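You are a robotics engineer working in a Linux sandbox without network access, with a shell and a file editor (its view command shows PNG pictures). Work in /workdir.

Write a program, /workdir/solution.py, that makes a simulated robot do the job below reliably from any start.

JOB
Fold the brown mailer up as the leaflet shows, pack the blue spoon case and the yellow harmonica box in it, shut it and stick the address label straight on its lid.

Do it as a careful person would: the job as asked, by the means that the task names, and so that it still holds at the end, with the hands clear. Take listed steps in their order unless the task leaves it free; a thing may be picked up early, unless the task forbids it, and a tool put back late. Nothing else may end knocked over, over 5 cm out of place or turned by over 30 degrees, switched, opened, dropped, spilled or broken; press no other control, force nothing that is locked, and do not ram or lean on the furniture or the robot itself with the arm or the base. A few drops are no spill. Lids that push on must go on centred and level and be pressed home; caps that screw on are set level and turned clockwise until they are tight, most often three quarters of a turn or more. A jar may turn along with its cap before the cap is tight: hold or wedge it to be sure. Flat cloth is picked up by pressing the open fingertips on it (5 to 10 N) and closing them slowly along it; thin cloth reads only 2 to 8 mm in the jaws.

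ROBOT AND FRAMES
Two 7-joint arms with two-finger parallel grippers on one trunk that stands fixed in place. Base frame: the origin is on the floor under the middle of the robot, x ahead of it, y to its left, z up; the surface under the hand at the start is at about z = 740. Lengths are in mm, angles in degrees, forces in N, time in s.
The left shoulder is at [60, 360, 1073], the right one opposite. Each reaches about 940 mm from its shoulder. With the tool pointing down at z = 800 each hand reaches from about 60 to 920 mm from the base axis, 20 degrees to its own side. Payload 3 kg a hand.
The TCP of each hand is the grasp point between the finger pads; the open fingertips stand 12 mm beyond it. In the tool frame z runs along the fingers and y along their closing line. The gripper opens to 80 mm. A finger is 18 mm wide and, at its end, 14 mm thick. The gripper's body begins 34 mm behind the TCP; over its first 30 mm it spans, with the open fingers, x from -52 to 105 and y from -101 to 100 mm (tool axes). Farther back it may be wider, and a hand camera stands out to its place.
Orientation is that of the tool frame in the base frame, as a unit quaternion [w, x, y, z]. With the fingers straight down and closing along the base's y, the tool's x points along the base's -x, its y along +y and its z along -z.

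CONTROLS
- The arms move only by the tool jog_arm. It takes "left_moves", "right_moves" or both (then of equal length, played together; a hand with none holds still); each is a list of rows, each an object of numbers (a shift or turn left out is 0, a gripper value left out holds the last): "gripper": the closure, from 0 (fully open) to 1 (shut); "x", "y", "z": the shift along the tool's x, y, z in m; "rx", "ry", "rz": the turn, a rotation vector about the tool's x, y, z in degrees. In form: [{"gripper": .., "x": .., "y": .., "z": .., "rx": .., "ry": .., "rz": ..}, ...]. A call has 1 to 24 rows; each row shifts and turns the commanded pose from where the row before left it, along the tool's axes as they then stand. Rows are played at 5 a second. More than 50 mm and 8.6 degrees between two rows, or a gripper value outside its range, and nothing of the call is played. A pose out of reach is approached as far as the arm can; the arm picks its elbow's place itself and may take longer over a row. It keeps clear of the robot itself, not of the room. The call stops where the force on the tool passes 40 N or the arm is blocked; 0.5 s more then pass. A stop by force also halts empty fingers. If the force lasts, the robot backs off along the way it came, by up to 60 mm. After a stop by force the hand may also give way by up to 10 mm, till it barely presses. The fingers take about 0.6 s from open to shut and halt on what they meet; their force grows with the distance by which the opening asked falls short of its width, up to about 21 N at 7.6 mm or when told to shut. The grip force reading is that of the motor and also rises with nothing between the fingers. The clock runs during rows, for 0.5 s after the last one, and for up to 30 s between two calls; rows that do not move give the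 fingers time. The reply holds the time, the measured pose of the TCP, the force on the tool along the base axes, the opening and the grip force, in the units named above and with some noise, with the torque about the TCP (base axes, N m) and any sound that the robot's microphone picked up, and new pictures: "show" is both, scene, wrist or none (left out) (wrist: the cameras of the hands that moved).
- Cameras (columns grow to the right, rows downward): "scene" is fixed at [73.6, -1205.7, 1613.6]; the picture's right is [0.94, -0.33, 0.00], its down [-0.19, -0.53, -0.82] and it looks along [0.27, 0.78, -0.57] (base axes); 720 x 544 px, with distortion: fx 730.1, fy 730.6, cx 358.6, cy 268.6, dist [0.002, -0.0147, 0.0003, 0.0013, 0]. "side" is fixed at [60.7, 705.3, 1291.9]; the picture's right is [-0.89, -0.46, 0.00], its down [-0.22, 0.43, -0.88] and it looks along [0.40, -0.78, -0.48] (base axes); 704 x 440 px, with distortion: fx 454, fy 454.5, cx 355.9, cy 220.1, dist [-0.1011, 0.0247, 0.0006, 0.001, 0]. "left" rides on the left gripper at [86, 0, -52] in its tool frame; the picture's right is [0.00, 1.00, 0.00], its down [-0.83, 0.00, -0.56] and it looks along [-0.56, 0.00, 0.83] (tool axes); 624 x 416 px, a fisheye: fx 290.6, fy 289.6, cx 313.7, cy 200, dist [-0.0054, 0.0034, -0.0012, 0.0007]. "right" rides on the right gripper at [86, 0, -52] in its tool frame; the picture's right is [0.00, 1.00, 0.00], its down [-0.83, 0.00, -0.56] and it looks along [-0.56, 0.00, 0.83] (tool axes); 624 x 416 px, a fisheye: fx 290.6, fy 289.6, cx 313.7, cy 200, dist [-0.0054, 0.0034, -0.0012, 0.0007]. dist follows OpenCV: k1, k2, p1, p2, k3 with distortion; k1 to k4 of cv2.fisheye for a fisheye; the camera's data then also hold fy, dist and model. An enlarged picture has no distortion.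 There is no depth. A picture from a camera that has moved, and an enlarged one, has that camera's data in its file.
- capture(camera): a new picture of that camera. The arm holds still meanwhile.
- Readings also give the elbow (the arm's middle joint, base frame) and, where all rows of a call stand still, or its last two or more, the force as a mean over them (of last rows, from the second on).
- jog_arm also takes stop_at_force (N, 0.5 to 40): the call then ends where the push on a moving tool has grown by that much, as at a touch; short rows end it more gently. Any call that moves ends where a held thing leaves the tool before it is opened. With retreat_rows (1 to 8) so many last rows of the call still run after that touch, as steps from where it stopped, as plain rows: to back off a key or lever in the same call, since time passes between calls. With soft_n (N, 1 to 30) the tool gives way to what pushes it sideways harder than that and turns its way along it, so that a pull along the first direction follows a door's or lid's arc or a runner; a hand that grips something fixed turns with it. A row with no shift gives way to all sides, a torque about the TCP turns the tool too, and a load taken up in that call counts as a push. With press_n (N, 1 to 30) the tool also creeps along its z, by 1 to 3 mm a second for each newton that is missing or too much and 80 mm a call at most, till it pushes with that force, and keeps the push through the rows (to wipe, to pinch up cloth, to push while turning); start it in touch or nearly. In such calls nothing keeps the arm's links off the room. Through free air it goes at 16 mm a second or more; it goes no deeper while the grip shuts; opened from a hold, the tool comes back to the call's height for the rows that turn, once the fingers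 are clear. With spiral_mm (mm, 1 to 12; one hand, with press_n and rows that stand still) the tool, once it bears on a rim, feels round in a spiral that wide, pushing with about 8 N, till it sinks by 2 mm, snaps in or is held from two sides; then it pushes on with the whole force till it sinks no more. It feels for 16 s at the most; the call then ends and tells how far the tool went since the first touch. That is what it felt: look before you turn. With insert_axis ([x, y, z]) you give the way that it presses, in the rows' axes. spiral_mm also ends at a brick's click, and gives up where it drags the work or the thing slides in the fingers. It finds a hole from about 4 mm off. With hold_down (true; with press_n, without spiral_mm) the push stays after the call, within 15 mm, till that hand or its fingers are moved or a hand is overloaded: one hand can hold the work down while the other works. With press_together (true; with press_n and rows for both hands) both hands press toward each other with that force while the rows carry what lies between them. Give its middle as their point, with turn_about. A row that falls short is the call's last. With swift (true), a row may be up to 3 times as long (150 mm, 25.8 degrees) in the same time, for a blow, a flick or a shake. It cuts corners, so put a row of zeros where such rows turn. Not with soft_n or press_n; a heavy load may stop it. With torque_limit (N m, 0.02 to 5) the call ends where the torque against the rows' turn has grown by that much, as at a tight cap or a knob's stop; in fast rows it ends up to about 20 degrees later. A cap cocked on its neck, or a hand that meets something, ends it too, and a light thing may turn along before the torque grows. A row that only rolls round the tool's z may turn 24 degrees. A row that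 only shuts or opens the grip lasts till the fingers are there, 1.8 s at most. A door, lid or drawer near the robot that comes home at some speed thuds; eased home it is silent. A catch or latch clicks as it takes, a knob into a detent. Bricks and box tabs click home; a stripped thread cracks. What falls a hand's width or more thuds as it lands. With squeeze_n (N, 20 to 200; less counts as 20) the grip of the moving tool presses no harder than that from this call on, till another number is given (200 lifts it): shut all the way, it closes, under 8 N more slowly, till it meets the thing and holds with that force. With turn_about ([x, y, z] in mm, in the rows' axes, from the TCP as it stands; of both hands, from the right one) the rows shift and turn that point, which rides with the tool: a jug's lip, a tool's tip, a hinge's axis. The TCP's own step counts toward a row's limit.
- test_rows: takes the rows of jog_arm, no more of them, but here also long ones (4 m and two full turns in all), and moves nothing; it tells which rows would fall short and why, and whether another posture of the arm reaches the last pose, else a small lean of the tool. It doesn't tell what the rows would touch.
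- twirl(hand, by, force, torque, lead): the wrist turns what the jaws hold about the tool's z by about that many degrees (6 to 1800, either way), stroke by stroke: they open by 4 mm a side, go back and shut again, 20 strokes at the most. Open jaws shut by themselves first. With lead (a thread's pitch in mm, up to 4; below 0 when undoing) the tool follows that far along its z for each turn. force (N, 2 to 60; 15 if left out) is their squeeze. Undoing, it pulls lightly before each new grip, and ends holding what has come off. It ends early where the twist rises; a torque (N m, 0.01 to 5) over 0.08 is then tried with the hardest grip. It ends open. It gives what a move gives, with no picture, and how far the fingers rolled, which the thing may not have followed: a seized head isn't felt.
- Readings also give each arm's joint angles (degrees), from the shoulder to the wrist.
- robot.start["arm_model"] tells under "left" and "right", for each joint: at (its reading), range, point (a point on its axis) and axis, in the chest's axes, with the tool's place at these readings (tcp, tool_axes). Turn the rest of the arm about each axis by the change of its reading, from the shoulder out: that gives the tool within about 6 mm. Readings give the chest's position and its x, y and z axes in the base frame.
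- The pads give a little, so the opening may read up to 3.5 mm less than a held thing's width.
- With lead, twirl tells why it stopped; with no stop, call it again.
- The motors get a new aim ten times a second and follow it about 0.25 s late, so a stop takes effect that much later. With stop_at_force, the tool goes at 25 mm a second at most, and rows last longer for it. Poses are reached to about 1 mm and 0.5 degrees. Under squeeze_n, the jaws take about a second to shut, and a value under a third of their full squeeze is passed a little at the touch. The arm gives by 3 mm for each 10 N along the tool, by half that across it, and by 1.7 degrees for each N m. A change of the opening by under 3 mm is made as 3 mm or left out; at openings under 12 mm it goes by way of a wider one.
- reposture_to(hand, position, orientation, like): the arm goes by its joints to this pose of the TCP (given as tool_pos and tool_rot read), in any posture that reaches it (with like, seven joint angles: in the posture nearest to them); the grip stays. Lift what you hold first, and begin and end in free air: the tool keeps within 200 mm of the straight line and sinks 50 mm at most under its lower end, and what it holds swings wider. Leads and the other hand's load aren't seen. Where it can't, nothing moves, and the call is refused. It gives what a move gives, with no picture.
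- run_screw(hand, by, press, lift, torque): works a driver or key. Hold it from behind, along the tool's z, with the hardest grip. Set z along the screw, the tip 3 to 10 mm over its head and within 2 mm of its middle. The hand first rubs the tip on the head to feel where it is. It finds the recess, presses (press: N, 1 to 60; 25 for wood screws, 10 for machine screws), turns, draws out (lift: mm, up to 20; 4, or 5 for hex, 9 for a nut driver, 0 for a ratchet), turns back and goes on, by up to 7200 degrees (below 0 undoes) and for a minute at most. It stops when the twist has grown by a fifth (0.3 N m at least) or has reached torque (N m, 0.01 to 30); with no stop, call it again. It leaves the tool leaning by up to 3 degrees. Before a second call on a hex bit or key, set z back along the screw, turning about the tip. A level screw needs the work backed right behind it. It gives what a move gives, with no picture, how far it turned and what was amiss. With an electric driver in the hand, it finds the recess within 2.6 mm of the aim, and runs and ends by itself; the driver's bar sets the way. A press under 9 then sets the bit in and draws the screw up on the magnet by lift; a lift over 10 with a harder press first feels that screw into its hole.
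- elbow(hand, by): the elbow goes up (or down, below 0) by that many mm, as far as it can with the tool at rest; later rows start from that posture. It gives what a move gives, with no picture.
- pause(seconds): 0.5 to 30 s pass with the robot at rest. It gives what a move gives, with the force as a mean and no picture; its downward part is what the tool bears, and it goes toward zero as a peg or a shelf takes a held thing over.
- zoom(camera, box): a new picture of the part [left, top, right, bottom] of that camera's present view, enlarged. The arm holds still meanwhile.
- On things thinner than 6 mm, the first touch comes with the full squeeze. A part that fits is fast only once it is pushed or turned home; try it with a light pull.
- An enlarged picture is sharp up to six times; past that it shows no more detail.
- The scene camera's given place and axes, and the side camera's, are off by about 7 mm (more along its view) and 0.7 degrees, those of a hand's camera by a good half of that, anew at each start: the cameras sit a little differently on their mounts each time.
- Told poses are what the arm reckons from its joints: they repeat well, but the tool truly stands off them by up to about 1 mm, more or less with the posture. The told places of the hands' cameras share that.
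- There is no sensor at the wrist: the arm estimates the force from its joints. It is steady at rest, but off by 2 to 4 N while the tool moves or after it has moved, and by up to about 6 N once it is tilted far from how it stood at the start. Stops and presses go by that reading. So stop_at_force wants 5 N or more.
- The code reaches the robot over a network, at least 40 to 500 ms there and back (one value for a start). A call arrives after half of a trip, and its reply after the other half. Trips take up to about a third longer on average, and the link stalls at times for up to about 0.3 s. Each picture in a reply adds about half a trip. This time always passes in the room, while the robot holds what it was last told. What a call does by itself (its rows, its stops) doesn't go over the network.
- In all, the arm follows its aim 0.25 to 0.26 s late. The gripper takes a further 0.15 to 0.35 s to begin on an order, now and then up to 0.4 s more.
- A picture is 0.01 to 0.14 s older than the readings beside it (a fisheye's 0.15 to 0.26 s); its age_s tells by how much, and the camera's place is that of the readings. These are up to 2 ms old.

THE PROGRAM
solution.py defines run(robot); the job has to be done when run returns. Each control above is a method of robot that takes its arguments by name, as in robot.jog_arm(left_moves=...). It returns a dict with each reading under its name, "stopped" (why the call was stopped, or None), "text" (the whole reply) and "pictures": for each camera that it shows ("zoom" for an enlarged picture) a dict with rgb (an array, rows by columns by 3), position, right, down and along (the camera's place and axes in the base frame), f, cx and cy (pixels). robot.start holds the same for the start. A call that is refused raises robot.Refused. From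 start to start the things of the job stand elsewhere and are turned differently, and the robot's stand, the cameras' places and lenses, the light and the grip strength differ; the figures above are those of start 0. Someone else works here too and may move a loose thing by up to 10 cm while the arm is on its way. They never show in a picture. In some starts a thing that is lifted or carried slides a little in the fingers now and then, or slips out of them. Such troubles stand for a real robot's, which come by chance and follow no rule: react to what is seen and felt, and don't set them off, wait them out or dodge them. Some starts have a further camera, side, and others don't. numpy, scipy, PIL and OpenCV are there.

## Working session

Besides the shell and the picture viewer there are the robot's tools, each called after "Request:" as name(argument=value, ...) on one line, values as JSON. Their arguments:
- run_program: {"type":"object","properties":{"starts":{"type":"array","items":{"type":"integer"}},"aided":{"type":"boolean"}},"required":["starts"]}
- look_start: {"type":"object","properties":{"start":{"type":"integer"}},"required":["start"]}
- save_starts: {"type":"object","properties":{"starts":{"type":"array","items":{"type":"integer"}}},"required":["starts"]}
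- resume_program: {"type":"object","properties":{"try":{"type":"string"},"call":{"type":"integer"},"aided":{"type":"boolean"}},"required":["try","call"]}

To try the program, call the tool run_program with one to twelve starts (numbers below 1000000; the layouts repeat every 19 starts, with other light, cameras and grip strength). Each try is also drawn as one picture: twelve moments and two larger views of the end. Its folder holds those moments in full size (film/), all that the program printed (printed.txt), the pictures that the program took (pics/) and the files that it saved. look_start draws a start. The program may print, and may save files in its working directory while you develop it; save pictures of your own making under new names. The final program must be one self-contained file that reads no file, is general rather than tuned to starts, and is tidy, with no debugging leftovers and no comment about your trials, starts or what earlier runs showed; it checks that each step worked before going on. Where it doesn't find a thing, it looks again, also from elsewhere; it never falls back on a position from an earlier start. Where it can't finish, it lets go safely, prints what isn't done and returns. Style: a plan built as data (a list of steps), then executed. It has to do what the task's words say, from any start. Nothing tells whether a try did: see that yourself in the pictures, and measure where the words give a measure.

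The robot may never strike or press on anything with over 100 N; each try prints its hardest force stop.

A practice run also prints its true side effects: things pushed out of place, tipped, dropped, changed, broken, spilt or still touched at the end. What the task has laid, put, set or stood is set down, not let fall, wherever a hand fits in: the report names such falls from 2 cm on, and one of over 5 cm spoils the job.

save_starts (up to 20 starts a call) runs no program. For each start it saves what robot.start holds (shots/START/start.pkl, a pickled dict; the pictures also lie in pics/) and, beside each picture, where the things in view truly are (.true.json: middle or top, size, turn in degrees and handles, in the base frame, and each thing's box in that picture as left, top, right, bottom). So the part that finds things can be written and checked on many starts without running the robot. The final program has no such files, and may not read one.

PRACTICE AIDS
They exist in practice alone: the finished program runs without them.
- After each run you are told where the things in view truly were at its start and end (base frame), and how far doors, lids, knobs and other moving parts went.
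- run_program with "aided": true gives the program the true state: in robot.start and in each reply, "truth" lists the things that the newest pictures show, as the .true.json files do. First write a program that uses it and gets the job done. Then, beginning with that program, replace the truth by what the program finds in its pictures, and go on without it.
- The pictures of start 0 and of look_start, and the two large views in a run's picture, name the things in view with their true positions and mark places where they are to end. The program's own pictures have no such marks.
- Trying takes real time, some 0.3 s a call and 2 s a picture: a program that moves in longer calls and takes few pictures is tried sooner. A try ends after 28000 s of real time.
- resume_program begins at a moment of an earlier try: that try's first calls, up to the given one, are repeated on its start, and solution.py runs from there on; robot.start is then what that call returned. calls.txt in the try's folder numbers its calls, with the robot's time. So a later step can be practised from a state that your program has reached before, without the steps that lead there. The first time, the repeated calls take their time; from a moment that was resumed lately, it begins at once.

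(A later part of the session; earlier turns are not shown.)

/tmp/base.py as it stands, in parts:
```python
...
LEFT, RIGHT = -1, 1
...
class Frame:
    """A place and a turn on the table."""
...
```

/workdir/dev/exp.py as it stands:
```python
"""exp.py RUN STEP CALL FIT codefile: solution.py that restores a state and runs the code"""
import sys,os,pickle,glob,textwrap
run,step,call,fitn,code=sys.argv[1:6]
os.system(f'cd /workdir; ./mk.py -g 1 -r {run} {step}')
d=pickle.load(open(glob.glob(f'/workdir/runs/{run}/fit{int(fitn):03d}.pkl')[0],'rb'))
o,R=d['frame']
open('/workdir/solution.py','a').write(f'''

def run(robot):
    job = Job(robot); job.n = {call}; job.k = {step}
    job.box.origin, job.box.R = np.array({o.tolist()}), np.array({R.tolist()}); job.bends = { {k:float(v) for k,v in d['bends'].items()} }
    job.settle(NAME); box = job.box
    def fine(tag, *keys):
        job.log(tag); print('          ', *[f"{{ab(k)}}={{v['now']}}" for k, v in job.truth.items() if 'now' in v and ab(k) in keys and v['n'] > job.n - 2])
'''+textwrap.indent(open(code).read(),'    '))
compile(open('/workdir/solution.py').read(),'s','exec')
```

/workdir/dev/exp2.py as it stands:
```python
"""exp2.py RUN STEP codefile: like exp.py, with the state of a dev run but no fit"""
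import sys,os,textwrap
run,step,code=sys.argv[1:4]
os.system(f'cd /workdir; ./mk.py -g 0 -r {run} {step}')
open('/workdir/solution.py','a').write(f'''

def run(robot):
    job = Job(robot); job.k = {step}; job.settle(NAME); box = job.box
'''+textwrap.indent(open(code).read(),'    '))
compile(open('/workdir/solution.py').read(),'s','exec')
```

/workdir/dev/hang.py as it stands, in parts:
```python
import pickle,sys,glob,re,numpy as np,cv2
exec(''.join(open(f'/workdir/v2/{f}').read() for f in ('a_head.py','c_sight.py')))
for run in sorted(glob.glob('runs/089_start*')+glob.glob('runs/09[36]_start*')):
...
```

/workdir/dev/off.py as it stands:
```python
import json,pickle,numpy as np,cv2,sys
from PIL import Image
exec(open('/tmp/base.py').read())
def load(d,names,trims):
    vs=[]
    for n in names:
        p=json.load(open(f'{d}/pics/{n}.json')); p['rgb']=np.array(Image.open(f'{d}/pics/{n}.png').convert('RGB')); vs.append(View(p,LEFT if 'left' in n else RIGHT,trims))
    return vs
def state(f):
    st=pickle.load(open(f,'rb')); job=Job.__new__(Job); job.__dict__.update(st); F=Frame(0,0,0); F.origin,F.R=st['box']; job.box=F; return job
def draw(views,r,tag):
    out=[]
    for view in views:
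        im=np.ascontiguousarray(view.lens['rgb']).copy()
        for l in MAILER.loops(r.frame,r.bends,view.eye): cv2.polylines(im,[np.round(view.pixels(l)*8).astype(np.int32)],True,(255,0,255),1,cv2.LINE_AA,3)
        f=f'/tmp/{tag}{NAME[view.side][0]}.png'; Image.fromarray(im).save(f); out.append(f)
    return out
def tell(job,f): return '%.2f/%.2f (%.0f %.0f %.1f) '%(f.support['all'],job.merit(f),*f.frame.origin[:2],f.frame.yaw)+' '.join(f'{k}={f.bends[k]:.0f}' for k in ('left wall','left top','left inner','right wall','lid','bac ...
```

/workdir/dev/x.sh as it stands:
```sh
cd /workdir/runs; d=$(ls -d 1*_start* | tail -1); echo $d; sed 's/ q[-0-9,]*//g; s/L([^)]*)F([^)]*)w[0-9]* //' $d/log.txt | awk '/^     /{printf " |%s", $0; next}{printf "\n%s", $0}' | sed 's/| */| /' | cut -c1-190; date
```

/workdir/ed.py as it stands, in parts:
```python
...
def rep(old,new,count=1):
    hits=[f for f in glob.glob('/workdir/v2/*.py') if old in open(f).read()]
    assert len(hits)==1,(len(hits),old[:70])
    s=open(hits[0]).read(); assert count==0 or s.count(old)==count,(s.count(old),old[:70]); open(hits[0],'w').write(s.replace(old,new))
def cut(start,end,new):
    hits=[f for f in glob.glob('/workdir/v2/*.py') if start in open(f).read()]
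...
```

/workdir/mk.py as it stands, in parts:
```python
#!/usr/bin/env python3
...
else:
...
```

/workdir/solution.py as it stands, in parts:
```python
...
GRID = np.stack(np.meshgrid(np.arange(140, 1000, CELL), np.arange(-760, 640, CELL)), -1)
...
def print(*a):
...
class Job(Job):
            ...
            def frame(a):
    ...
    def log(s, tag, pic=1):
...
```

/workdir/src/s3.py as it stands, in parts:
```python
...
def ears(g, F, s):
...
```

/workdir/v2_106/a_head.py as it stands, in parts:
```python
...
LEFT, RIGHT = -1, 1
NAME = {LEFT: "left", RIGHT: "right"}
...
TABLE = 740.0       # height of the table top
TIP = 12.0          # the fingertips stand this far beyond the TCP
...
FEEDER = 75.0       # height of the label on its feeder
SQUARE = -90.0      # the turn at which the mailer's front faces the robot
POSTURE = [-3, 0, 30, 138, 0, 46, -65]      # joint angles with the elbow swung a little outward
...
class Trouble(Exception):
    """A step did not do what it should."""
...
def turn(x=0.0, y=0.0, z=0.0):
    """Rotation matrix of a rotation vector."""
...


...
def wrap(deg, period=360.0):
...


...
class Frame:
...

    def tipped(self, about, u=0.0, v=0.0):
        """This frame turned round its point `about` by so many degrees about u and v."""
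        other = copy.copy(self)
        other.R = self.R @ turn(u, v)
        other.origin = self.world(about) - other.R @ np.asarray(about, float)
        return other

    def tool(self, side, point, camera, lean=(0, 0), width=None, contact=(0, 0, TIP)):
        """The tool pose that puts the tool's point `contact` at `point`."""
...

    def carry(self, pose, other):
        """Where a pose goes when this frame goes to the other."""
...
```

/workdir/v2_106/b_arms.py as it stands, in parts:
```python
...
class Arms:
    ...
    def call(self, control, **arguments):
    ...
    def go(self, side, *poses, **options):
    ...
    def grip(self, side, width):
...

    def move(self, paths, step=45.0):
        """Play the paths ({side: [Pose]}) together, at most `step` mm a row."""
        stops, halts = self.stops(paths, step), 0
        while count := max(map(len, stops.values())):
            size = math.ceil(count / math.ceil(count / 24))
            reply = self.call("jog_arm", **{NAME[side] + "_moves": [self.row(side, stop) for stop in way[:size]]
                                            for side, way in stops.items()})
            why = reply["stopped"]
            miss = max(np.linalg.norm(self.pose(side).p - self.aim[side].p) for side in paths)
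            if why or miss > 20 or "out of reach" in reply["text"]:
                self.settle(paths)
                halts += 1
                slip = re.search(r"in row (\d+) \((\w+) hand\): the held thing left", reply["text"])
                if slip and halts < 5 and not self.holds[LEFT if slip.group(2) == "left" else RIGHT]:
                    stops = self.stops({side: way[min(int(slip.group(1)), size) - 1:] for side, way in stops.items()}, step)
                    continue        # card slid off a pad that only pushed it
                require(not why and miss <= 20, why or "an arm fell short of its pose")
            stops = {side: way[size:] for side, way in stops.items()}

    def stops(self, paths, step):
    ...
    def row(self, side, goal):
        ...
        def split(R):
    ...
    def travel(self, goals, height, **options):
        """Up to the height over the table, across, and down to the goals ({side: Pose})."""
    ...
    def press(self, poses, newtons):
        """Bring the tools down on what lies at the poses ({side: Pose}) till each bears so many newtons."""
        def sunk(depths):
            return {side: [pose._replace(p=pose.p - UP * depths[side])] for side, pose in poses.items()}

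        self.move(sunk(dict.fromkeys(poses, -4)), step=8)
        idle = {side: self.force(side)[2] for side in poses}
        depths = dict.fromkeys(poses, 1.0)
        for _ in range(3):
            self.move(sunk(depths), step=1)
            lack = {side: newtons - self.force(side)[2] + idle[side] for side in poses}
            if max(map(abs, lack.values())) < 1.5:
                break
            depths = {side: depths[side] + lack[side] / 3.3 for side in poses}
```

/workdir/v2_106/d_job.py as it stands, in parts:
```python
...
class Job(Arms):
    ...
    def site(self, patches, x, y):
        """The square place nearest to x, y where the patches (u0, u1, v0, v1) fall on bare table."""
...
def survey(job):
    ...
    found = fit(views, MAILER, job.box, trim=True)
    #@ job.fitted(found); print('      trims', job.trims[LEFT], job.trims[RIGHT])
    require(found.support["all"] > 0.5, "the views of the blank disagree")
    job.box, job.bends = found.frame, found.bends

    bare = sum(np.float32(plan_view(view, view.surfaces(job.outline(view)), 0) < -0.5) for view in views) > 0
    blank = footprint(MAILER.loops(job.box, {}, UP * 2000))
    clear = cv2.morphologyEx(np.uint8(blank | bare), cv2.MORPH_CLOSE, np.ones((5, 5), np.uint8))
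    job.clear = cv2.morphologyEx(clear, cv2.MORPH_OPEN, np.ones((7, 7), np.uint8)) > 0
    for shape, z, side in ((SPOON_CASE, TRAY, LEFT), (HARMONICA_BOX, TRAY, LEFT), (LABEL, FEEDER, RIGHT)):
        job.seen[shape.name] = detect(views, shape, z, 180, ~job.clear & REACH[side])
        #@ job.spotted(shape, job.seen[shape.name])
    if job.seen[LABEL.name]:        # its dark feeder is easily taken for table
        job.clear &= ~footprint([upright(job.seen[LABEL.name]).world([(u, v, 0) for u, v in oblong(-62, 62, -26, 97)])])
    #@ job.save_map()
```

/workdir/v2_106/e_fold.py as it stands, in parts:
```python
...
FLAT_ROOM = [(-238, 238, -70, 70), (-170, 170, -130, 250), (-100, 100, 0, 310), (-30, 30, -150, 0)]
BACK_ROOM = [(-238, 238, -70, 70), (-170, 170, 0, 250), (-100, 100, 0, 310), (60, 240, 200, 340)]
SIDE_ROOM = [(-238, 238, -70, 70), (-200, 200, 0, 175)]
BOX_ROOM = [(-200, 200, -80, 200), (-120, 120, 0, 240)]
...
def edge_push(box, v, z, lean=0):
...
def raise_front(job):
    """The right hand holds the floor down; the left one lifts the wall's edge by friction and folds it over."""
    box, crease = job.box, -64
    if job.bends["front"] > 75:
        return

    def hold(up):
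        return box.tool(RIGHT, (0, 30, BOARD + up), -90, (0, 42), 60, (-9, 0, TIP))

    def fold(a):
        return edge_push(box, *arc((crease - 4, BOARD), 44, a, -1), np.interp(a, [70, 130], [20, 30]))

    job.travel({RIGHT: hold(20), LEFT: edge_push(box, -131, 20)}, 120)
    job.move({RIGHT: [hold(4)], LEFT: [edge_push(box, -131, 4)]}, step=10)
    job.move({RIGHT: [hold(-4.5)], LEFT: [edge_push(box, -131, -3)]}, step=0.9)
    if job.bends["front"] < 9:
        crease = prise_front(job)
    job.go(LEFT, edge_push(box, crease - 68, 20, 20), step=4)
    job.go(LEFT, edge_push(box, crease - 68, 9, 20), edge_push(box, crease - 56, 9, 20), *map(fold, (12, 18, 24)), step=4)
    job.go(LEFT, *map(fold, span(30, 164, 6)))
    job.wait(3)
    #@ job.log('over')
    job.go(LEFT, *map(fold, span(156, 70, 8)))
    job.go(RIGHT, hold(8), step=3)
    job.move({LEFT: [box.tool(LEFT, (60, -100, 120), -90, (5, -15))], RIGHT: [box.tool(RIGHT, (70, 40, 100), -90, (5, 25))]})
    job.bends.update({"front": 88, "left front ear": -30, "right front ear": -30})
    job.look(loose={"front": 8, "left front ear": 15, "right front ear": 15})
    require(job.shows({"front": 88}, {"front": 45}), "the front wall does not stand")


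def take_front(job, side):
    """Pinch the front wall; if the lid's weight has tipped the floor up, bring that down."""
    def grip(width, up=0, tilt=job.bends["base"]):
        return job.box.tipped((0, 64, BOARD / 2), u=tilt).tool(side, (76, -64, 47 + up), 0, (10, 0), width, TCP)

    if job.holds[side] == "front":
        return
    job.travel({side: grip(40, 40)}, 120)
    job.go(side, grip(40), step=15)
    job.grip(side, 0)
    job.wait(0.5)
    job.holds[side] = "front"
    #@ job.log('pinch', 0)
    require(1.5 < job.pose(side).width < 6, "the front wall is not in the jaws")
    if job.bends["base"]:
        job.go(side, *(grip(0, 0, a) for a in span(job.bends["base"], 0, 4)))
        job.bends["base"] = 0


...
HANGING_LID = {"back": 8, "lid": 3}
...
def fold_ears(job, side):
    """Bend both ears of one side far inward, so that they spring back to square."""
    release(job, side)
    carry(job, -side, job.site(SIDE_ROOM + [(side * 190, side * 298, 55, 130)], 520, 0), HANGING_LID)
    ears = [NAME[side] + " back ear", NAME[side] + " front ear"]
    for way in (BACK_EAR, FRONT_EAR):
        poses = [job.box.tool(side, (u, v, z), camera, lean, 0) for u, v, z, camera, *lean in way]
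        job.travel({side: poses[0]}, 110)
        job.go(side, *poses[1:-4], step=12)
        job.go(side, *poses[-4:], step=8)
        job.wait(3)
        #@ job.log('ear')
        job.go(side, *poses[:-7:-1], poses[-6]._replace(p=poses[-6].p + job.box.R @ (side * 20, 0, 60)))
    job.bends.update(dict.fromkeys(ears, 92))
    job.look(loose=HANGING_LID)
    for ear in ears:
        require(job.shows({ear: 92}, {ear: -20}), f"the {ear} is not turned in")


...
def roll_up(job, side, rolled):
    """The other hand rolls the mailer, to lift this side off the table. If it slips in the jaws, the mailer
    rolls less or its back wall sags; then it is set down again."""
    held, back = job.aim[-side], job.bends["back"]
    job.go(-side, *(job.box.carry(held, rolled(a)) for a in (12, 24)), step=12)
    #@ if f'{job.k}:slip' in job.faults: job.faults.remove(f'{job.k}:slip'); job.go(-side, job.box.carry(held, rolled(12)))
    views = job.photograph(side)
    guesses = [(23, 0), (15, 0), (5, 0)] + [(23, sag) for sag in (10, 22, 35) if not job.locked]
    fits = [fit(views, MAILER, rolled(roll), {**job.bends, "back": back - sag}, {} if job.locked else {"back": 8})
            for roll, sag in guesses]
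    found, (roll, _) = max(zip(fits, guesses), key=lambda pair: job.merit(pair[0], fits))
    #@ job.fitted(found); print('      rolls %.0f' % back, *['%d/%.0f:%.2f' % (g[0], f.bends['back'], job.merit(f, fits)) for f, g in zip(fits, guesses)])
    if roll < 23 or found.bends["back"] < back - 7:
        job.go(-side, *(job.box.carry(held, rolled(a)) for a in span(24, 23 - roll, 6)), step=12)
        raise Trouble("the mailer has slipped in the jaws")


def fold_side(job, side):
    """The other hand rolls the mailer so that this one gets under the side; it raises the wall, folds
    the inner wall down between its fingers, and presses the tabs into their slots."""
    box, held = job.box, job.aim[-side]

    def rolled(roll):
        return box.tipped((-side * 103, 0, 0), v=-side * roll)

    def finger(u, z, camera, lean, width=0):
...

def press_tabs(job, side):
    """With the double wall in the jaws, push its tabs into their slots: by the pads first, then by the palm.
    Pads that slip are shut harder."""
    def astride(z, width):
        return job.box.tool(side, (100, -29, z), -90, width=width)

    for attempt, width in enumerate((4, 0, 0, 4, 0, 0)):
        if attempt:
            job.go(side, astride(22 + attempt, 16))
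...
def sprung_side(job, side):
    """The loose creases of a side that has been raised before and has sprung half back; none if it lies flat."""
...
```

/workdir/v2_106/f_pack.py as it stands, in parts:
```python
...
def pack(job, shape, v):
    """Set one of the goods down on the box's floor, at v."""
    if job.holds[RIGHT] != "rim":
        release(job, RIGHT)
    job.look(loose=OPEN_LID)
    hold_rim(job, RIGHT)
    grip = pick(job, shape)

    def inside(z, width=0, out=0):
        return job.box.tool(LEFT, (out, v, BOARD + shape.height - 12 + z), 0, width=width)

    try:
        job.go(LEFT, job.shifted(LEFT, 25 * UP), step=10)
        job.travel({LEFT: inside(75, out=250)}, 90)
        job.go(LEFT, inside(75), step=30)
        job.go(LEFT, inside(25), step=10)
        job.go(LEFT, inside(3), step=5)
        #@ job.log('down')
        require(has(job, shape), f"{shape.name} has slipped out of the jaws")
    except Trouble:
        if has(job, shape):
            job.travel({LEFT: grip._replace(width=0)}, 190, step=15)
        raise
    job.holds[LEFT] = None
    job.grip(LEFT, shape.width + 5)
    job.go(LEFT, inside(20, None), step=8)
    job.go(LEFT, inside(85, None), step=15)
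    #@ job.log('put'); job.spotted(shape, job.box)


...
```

```bash
cd /workdir; cat ed.py; cat > /tmp/e.py <<'E'
exec(open('/workdir/ed.py').read())
import re
def sub(f,a,b):
    p=f'/workdir/v2/{f}'; s=open(p).read(); assert s.count(a)==1,(f,a,s.count(a)); open(p,'w').write(s.replace(a,b))
sub('a_head.py','''    def tipped(self, about, u=0.0, v=0.0):
        """This frame turned round its point `about` by so many degrees about u and v."""
        other = copy.copy(self)
        other.R = self.R @ turn(u, v)''','''    def tipped(self, about, u=0.0, v=0.0, z=0.0):
        """This frame turned round its point `about` by so many degrees about its axes."""
        other = copy.copy(self)
        other.R = self.R @ turn(u, v, z)''')
sub('b_arms.py','''    def move(self, paths, step=45.0):
        """Play the paths ({side: [Pose]}) together, at most `step` mm a row."""''','''    def move(self, paths, step=45.0, **limits):
        """Play the paths ({side: [Pose]}) together, at most `step` mm a row."""''')
sub('b_arms.py','''            reply = self.call("jog_arm", **{NAME[side] + "_moves": [self.row(side, stop) for stop in way[:size]]
                                            for side, way in stops.items()})
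''','''            rows = {NAME[side] + "_moves": [self.row(side, stop) for stop in way[:size]] for side, way in stops.items()}
            reply = self.call("jog_arm", **rows, **limits)
''')
sub('b_arms.py','self.move(sunk(depths), step=1)','self.move(sunk(depths), step=GENTLY)')
sub('a_head.py','''SQUARE = -90.0 ''','''GENTLY = 0.6        # mm a row at which a fingertip meets something rigid without a knock
SQUARE = -90.0 ''')
sub('e_fold.py','LEFT: [edge_push(box, -131, -3)]}, step=0.9)','LEFT: [edge_push(box, -131, -3)]}, step=GENTLY)')
sub('e_fold.py','''    job.travel({side: grip(40, 40)}, 120)
''','''    job.travel({side: grip(40, 40)}, np.clip(job.aim[side].p[2] - TABLE, 120, 240))     # over an upright lid
''')
sub('e_fold.py','''    carry(job, -side, job.site(SIDE_ROOM + [(side * 190, side * 298, 55, 130)], 520, 0), HANGING_LID)
''','''    hand_room = [(side * 190, side * 298, 55, 130), (side * 150, side * 215, 0, 212)]
    carry(job, -side, job.site(SIDE_ROOM + hand_room, 520, 0), HANGING_LID)
''')
sub('d_job.py','''cv2.MORPH_OPEN, np.ones((7, 7), np.uint8)) > 0''','''cv2.MORPH_OPEN, np.ones((21, 21), np.uint8)) > 0''')
sub('f_pack.py','''        job.go(LEFT, inside(3), step=5)
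''','''        job.go(LEFT, inside(9), step=5)
        job.go(LEFT, inside(3), step=GENTLY)
''')
# side
sub('e_fold.py','''    """The other hand rolls the mailer, to lift this side off the table. If it slips in the jaws, the mailer
    rolls less or its back wall sags; then it is set down again."""''','''    """The other hand rolls the mailer, to lift this side off the table. If it slips in the jaws, the mailer
    rolls less or its back wall sags; then it is set down again. Gives the angle by which it hangs askew."""''')
sub('e_fold.py','''        raise Trouble("the mailer has slipped in the jaws")
''','''        raise Trouble("the mailer has slipped in the jaws")
    return wrap(found.frame.yaw - job.box.yaw)
''')
s=open('/workdir/v2/e_fold.py').read()
a=s.index('def fold_side('); b=s.index('def press_tabs(')
s=s[:a]+'''def side_finger(job, side, u, z, camera, lean, width=0):
    """The inner fingertip at u, z, by the side's front tab."""
    return job.box.tool(side, (u, -29, z), camera, (lean, 0), width, (0, width / 2, TIP))


def raise_side(job, side):
    """Get a fingertip under the side and lift it. Where it lies flat, the other hand rolls the mailer for that."""
    box, held = job.box, job.aim[-side]

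    def rolled(roll):
        return box.tipped((-side * 103, 0, 0), v=-side * roll)

    def finger(*way):
        return [side_finger(job, side, u, z, 0, 25) for u, z in way]

    if sprung_side(job, side):
        job.travel({side: finger((245, 110))[0]}, 170)
        job.go(side, *finger((240, 60)), step=12)
        job.go(side, *finger((200, 68), (177, 80), (162, 86)), step=4)
        return
    askew = roll_up(job, side, rolled)
    #@ print('      askew %.1f' % askew)
    if job.holds[-side] == "ear" and abs(askew) > 2:        # it has swung on the ear's crease
        held = box.carry(held, box.tipped((-side * 100, 64, 0), z=np.sign(askew) - askew))
        job.go(-side, box.carry(held, rolled(24)))
    job.travel({side: finger((255, 110))[0]}, 170)
    job.go(side, *finger((250, 90)), step=12)
    #@ job.log('rolled')
    job.go(side, *finger((212, 90), (205, 108)), step=8)
    job.move({side: finger((197, 115), (186, 111), (177, 96), (162, 86)),
              -side: [box.carry(held, rolled(a)) for a in (18, 12, 6, 0)]}, step=4)


def fold_side(job, side):
    """Raise a side wall, fold its inner wall down between the fingers, and press the tabs into their slots."""
    def jaws(*way):
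        return [side_finger(job, side, u, z, -90, lean, width) for u, z, lean, width in way]

    if sprung_side(job, side) and job.bends[NAME[side] + " top"] > 25:
        job.travel({side: jaws((195, 150, 25, 76))[0]}, 150)
        job.go(side, *jaws((195, 100, 25, 76)), step=12)
        job.go(side, *jaws((140, 90, 35, 76), (105, 84, 45, 76), (53, 80, 40, 66), (58, 62, 30, 54)), step=4)
        #@ job.log('again')
        down = jaws((60, 52, 26, 50), (58, 38, 20, 50))
    else:
        raise_side(job, side)
        #@ job.log('raised')
        #@ if f'{job.k}:loose' in job.faults: job.faults.remove(f'{job.k}:loose'); job.grip(-side, 14)
        job.go(side, side_finger(job, side, 147, 98, -30, 25), side_finger(job, side, 120, 108, -60, 30),
               *jaws((87, 104, 35, 0), (83, 100, 36, 25), (80, 96, 36, 60)), step=5)
        job.go(side, *jaws((73, 85, 35, 60), (62, 65, 32, 58)), step=4, stop_at_force=20)
        #@ job.log('astride')
        down = jaws((60, 52, 26, 55), (58, 38, 20, 53))
    job.go(side, *down, step=3, stop_at_force=20)
    job.go(side, *jaws((60, 25, 12, 48), (70, 19, 4, 36)), step=3)
    #@ job.log('240')
    job.go(side, *jaws((80, 17, 0, 26)), step=2)
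    #@ job.log('250')
    job.go(side, *jaws((87, 19.5, 0, 18)), step=1.5)
    job.go(side, *jaws((97.5, 24, 2, 4)), step=1.5)
    press_tabs(job, side)


'''+s[b:]
open('/workdir/v2/e_fold.py','w').write(s)
E
python3 /tmp/e.py && ./mk.py final && cp solution.py /tmp/new.py
cat > /tmp/t.py <<'E'
exec(open('/workdir/dev/off.py').read())
import glob
seen={}
for f in sorted(glob.glob('runs/09[0-6]_start*/state5.pkl')+glob.glob('runs/10[57]_start*/state5.pkl')):
    s=int(f.split('start')[1].split('/')[0]); seen[s%19]=f
for k in sorted(seen):
    job=state(seen[k]); c=np.unpackbits(job.clear)[:GRID[...,0].size].reshape(GRID.shape[:2])>0
    o=[]
    for new in (0,1):
        job.clear=cv2.morphologyEx(np.uint8(c),cv2.MORPH_OPEN,np.ones((21,21),np.uint8))>0 if new else c
        r=[job.site(FLAT_ROOM,425,-40),job.site(BACK_ROOM,425,-40)]+[job.site(SIDE_ROOM+[(s*190,s*298,55,130)]+([(s*150,s*215,0,212)] if new else []),520,0) for s in (1,-1)]+[job.site(SIDE_ROOM,520,0),job.site(BOX_ROOM,470,0)]
        o.append([tuple(int(v) for v in f.origin[:2]) for f in r])
    print(k,*[f'{a}' if a==b else f'{a}->{b}' for a,b in zip(*o)])
E
python3 /tmp/t.py | sed 's/, /,/g'
```

```text
import glob
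def rep(old,new,count=1):
    hits=[f for f in glob.glob('/workdir/v2/*.py') if old in open(f).read()]
    assert len(hits)==1,(len(hits),old[:70])
    s=open(hits[0]).read(); assert count==0 or s.count(old)==count,(s.count(old),old[:70]); open(hits[0],'w').write(s.replace(old,new))
def cut(start,end,new):
    hits=[f for f in glob.glob('/workdir/v2/*.py') if start in open(f).read()]
    assert len(hits)==1,(len(hits),start[:70])
    s=open(hits[0]).read(); a=s.index(start); b=s.index(end,a+1) if end else len(s); open(hits[0],'w').write(s[:a]+new+s[b:])
0 (424,-76) (424,-76) (524,0) (524,0) (524,0) (472,-36)->(468,-36)
1 (424,-40) (424,-40) (520,-12) (520,-12) (520,-12) (472,0)->(468,0)
2 (424,-40) (424,-40) (520,-52) (528,-52) (520,-52) (468,-12)
3 (424,-40) (424,-40) (520,0) (520,0) (520,0) (468,0)
4 (460,-68) (424,-68) (520,-68) (508,-112) (520,-68) (472,-28)->(468,-28)
5 (428,-60) (428,-60) (528,0) (528,0) (528,0) (472,-8)
6 (428,-40) (424,-40) (520,0) (520,-8) (520,0) (468,0)
7 (428,-104) (428,-104) (524,-52) (524,-52)->(496,-68) (524,-52) (476,-48)
8 (460,-80) (404,-80) (520,-76) (520,-76) (520,-76) (468,-40)->(472,-40)
9 (424,-116) (408,-116) (524,-64) (524,-64) (524,-64) (472,-60)
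10 (424,-40) (416,-40) (520,0) (520,0) (520,0) (468,0)->(472,0)
11 (492,-112) (432,-112) (508,-112) (508,-112) (508,-112) (468,-72)
12 (508,-40) (432,-40) (520,0) (520,-48) (520,0) (472,0)->(468,0)
13 (424,-60) (424,-60) (516,-100) (524,-100) (516,-100) (468,-60)
14 (424,-40) (420,-40) (520,0) (520,0) (520,0) (468,0)
15 (416,-84) (392,-56) (500,-120) (536,-120) (500,-120) (468,-80)
16 (424,-40) (424,-40) (520,-24) (528,-60) (520,-24) (468,0)->(472,0)
17 (416,16) (380,16) (520,0)->(528,-12) (520,0) (520,0) (468,0)->(472,0)
18 (492,-40) (432,-40) (520,-28) (532,-68) (520,-32) (468,0)->(472,0)
```

```bash
cd /workdir; cat > /tmp/x.py <<'E'
job.box = Frame(529, -2, -91.0); job.holds = {LEFT: 'ear', RIGHT: None}; job.bends['back'] = 90
globals()['LOGS'] = 1
fold_side(job, RIGHT)
E
python3 dev/exp2.py 107_start100 7 /tmp/x.py
```

```text
resume 107_start100 152
```

Request:
resume_program(try="106_start100", call=167, aided=true)

```text
start 100: the program ran to its end; ended at 392 s after 28 calls; force stops 0; side effects: sold box left back ear is still touched; picture: runs/114_start100/film.png
truly, at the start (base frame, mm): brown mailer middle [354.0, -90.0, 741.0], turned -118.0 degrees; blue spoon case middle [344.0, 321.0, 756.0], turned -156.0 degrees; brown mailer inside top [357.0, -92.0, 743.0], turned -118.0 degrees; yellow harmonica box middle [376.0, 239.0, 757.0], turned -163.0 degrees; address label middle [327.0, -431.0, 815.0], turned -115.0 degrees; brown mailer tuck flap middle [595.0, -220.0, 741.0], turned to -0.0 degrees (shut 90.0, open 0.0); brown mailer lid middle [517.0, -178.0, 741.0], turned to 0.0 degrees (shut 90.0, open 0.0); brown mailer right lid wing middle [465.0, -279.0, 741.0], turned to 0.0 degrees (shut 90.0, open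 0.0); brown mailer left lid wing middle [573.0, -79.0, 741.0], turned to 0.0 degrees (shut 90.0, open 0.0); brown mailer back wall middle [436.0, -135.0, 741.0], turned to -0.0 degrees (shut 90.0, open 0.0); brown mailer right back ear middle [374.0, -247.0, 741.0], turned to 0.0 degrees (shut 90.0, open 0.0); brown mailer left inner wall middle [448.0, 84.0, 741.0], turned to 0.0 degrees (shut 90.0, open 0.0); sold tray middle [360.0, 280.0, 745.0], turned -159.0 degrees; label feeder middle [359.0, -447.0, 777.0], turned -115.0 degrees; brown mailer left wall top middle [433.0, 56.0, 741.0], turned to 0.0 degrees (shut 90.0, open 0.0); mailer leaflet middle [866.0, -44.0, 873.0], turned -91.0 degrees
truly, at the end (base frame, mm): brown mailer middle [531.0, -4.0, 742.0], turned -89.0 degrees; blue spoon case middle [344.0, 321.0, 756.0], turned -156.0 degrees; brown mailer inside top [535.0, -4.0, 743.0], turned -89.0 degrees; yellow harmonica box middle [376.0, 239.0, 757.0], turned -163.0 degrees; address label middle [327.0, -431.0, 815.0], turned -115.0 degrees; brown mailer left back ear middle [565.0, 99.0, 770.0], turned to 85.5 degrees (shut 90.0, open 0.0); brown mailer left outer wall middle [529.0, 129.0, 746.0], turned to 9.4 degrees (shut 90.0, open 0.0); brown mailer right wall top middle [532.0, -104.0, 801.0], turned to 87.1 degrees (shut 90.0, open 0.0); brown mailer left front ear middle [493.0, 97.0, 771.0], turned to 87.3 degrees (shut 90.0, open 0.0); brown mailer left wall top middle [528.0, 161.0, 752.0], turned to 0.4 degrees (shut 90.0, open 0.0); brown mailer right front ear middle [496.0, -104.0, 771.0], turned to 89.5 degrees (shut 90.0, open 0.0); brown mailer right inner wall middle [532.0, -100.0, 772.0], turned to 92.2 degrees (shut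 90.0, open 0.0); brown mailer right outer wall middle [533.0, -107.0, 771.0], turned to 89.5 degrees (shut 90.0, open 0.0); brown mailer left lid wing middle [595.0, 111.0, 865.0], turned to -1.5 degrees (shut 90.0, open 0.0); brown mailer left inner wall middle [528.0, 193.0, 757.0], turned to 0.1 degrees (shut 90.0, open 0.0); brown mailer right back ear middle [568.0, -103.0, 770.0], turned to 89.6 degrees (shut 90.0, open 0.0)
truly, parts that move: brown mailer tuck flap turns from 90 (shut) to 0 (open) degrees: -0 at the start, -0 to -0 on the way, -0 at the end; brown mailer lid turns from 90 (shut) to 0 (open) degrees: 0 at the start, -1 to 0 on the way, -1 at the end; brown mailer right lid wing turns from 90 (shut) to 0 (open) degrees: 0 at the start, -1.3 to 0 on the way, -1.2 at the end; brown mailer left lid wing turns from 90 (shut) to 0 (open) degrees: 0 at the start, -2.4 to 0 on the way, -1.5 at the end; brown mailer back wall turns from 90 (shut) to 0 (open) degrees: -0 at the start, -0 to 90.2 on the way, 90.2 at the end; brown mailer right back ear turns from 90 (shut) to 0 (open) degrees: 0 at the start, 0 to 90 on the way, 89.6 at the end; brown mailer left inner wall turns from 90 (shut) to 0 (open) degrees: 0 at the start, 0 to 0.1 on the way, 0.1 at the end; brown mailer left wall top turns from 90 (shut) to 0 (open) degrees: 0 at the start, 0 to 0.4 on the way, 0.4 at the end
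```

```bash
cd /workdir; sh dev/x.sh; ./mk.py -g 0 -l 9 -f "100=7:raised,8:loose 102=8:loose 101=7:raised,8:raised 95=7:astride,8:raised"
```

```text
114_start100

[155] look    sup 0.66/0.66 moved(-6 4| 3.5) back~89 | box(0 1 2|-1|23) back=89 lwall=23 lbear=87 |      rolls 90 23/89:0.46 15/91:-0.62 5/93:-0.79 23/89:0.48 23/88:0.40 23/54:-0.13 |      a
[159] rolled  R(255 -29 101)F(1 1 -1)w0 box(-6 6 42| 4|23) lbear=84
[162] raised  R(166 -29 97)F(4 0 -1)w0 box(3 4 3| 3|1) lwall=10 rwall=59 rtop=7 rinne=6
[165] astride R(93 -30 61)F(1 1 2)w57 box(3 5 2| 4|0) rwall=90 rtop=76 rinne=11
[168] 240     R(90 -31 30)F(1 -0 2)w36 box(1 3 1| 2|0) rtop=99 rinne=47
[170] 250     R(94 -30 29)F(2 -0 -0)w28 box(1 3 1| 2|0) rinne=58
[174] shut    R(101 -30 36)F(3 -2 -2)w11 box(-0 2 3| 2|1) lbear=86 rtop=70 rinne=107
  TEXT[175] heard: click, click
[175] z12     R(100 -29 31)F(5 -4 16)w10 box(-1 3 2| 2|0) rtop=80 rinne=100
[178] seated  R(100 -29 28)F(2 -4 16)w16 box(1 2 2| 2|0) rtop=86 rinne=93
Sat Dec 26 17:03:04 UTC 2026
{546: ['7:raised', '8:loose'], 528: ['8:loose'], 467: ['7:raised', '8:raised'], 508: ['7:astride', '8:raised']}
```

```bash
cd /workdir; cat > /tmp/e.py <<'E'
exec(open('/workdir/ed.py').read())
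rep('''    def tipped(self, about, u=0.0, v=0.0, z=0.0):
        """This frame turned round its point `about` by so many degrees about its axes."""
        other = copy.copy(self)
        other.R = self.R @ turn(u, v, z)''','''    def tipped(self, about, u=0.0, v=0.0):
        """This frame turned round its point `about` by so many degrees about u and v."""
        other = copy.copy(self)
        other.R = self.R @ turn(u, v)''')
rep('''    return wrap(found.frame.yaw - job.box.yaw)
''','''    return side * wrap(found.frame.yaw - job.box.yaw)
''')
rep('Gives the angle by which it hangs askew.','Gives how far this side has swung back.')
cut('def side_finger(','def press_tabs(','''def side_finger(job, side, u, z, camera, lean, width=0, back=0):
    """The inner fingertip at u, z, abreast of the side's front tab or so far `back` from it."""
    return job.box.tool(side, (u, back - 29, z), camera, (lean, 0), width, (0, width / 2, TIP))


def raise_side(job, side):
    """Lift a side on a fingertip, and push its upper part over the ears. Where it lies flat, the other hand
    first rolls the mailer; if that swings it back, the fingertip starts farther back and draws it straight."""
    box, held, back = job.box, job.aim[-side], 0

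    def rolled(roll):
        return box.tipped((-side * 103, 0, 0), v=-side * roll)

    def finger(*way):
        return [side_finger(job, side, u, z, 0, 25, back=back) for u, z in way]

    if sprung_side(job, side):
        job.travel({side: finger((245, 110))[0]}, 170)
        job.go(side, *finger((240, 60)), step=12)
        job.go(side, *finger((200, 68), (177, 80), (162, 86)), step=4)
    else:
        back = np.clip(7 * (roll_up(job, side, rolled) - 1.3), 0, 28)
        #@ print('      back %.1f' % back)
        job.travel({side: finger((255, 110))[0]}, 170)
        job.go(side, *finger((250, 90)), step=12)
        #@ job.log('rolled')
        job.go(side, *finger((212, 90), (205, 108)), step=8)
        job.move({side: finger((197, 115), (186, 111), (177, 96), (162, 86)),
                  -side: [box.carry(held, rolled(a)) for a in (18, 12, 6, 0)]}, step=4)
    #@ job.log('raised')
    #@ if f'{job.k}:loose' in job.faults: job.faults.remove(f'{job.k}:loose'); job.grip(-side, 14)
    over = [(147, 98, -30, 25, 0, back * 2 / 3), (120, 108, -60, 30, 0, back / 3),
            (87, 104, -90, 35, 0), (83, 100, -90, 36, 25), (80, 96, -90, 36, 60)]
    job.go(side, *(side_finger(job, side, *entry) for entry in over), step=5)


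def fold_side(job, side):
    """Raise a side wall, fold its inner wall down between the fingers, and press the tabs into their slots."""
    def jaws(*way):
        return [side_finger(job, side, u, z, -90, lean, width) for u, z, lean, width in way]

    if sprung_side(job, side) and job.bends[NAME[side] + " top"] > 25:
        job.travel({side: jaws((195, 150, 25, 76))[0]}, 150)
        job.go(side, *jaws((195, 100, 25, 76)), step=12)
        job.go(side, *jaws((140, 90, 35, 76), (105, 84, 45, 76), (53, 80, 40, 66), (58, 62, 30, 54)), step=4)
        #@ job.log('again')
        down = jaws((60, 52, 26, 50), (58, 38, 20, 50))
    else:
        raise_side(job, side)
        job.go(side, *jaws((73, 85, 35, 60), (62, 65, 32, 58)), step=4, stop_at_force=20)
        #@ job.log('astride')
        down = jaws((60, 52, 26, 55), (58, 38, 20, 53))
    job.go(side, *down, step=3, stop_at_force=20)
    job.go(side, *jaws((60, 25, 12, 48), (70, 19, 4, 36)), step=3)
    #@ job.log('240')
    job.go(side, *jaws((80, 17, 0, 26)), step=2)
    #@ job.log('250')
    job.go(side, *jaws((87, 19.5, 0, 18)), step=1.5)
    job.go(side, *jaws((97.5, 24, 2, 4)), step=1.5)
    press_tabs(job, side)


''')
E
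python3 /tmp/e.py; ./mk.py -g 0 -l 9 -f "100=7:raised,8:loose 102=8:loose 101=7:raised,8:raised 95=7:loose,8:raised"
```

```text
{546: ['7:raised', '8:loose'], 528: ['8:loose'], 467: ['7:raised', '8:raised'], 508: ['7:loose', '8:raised']}
```

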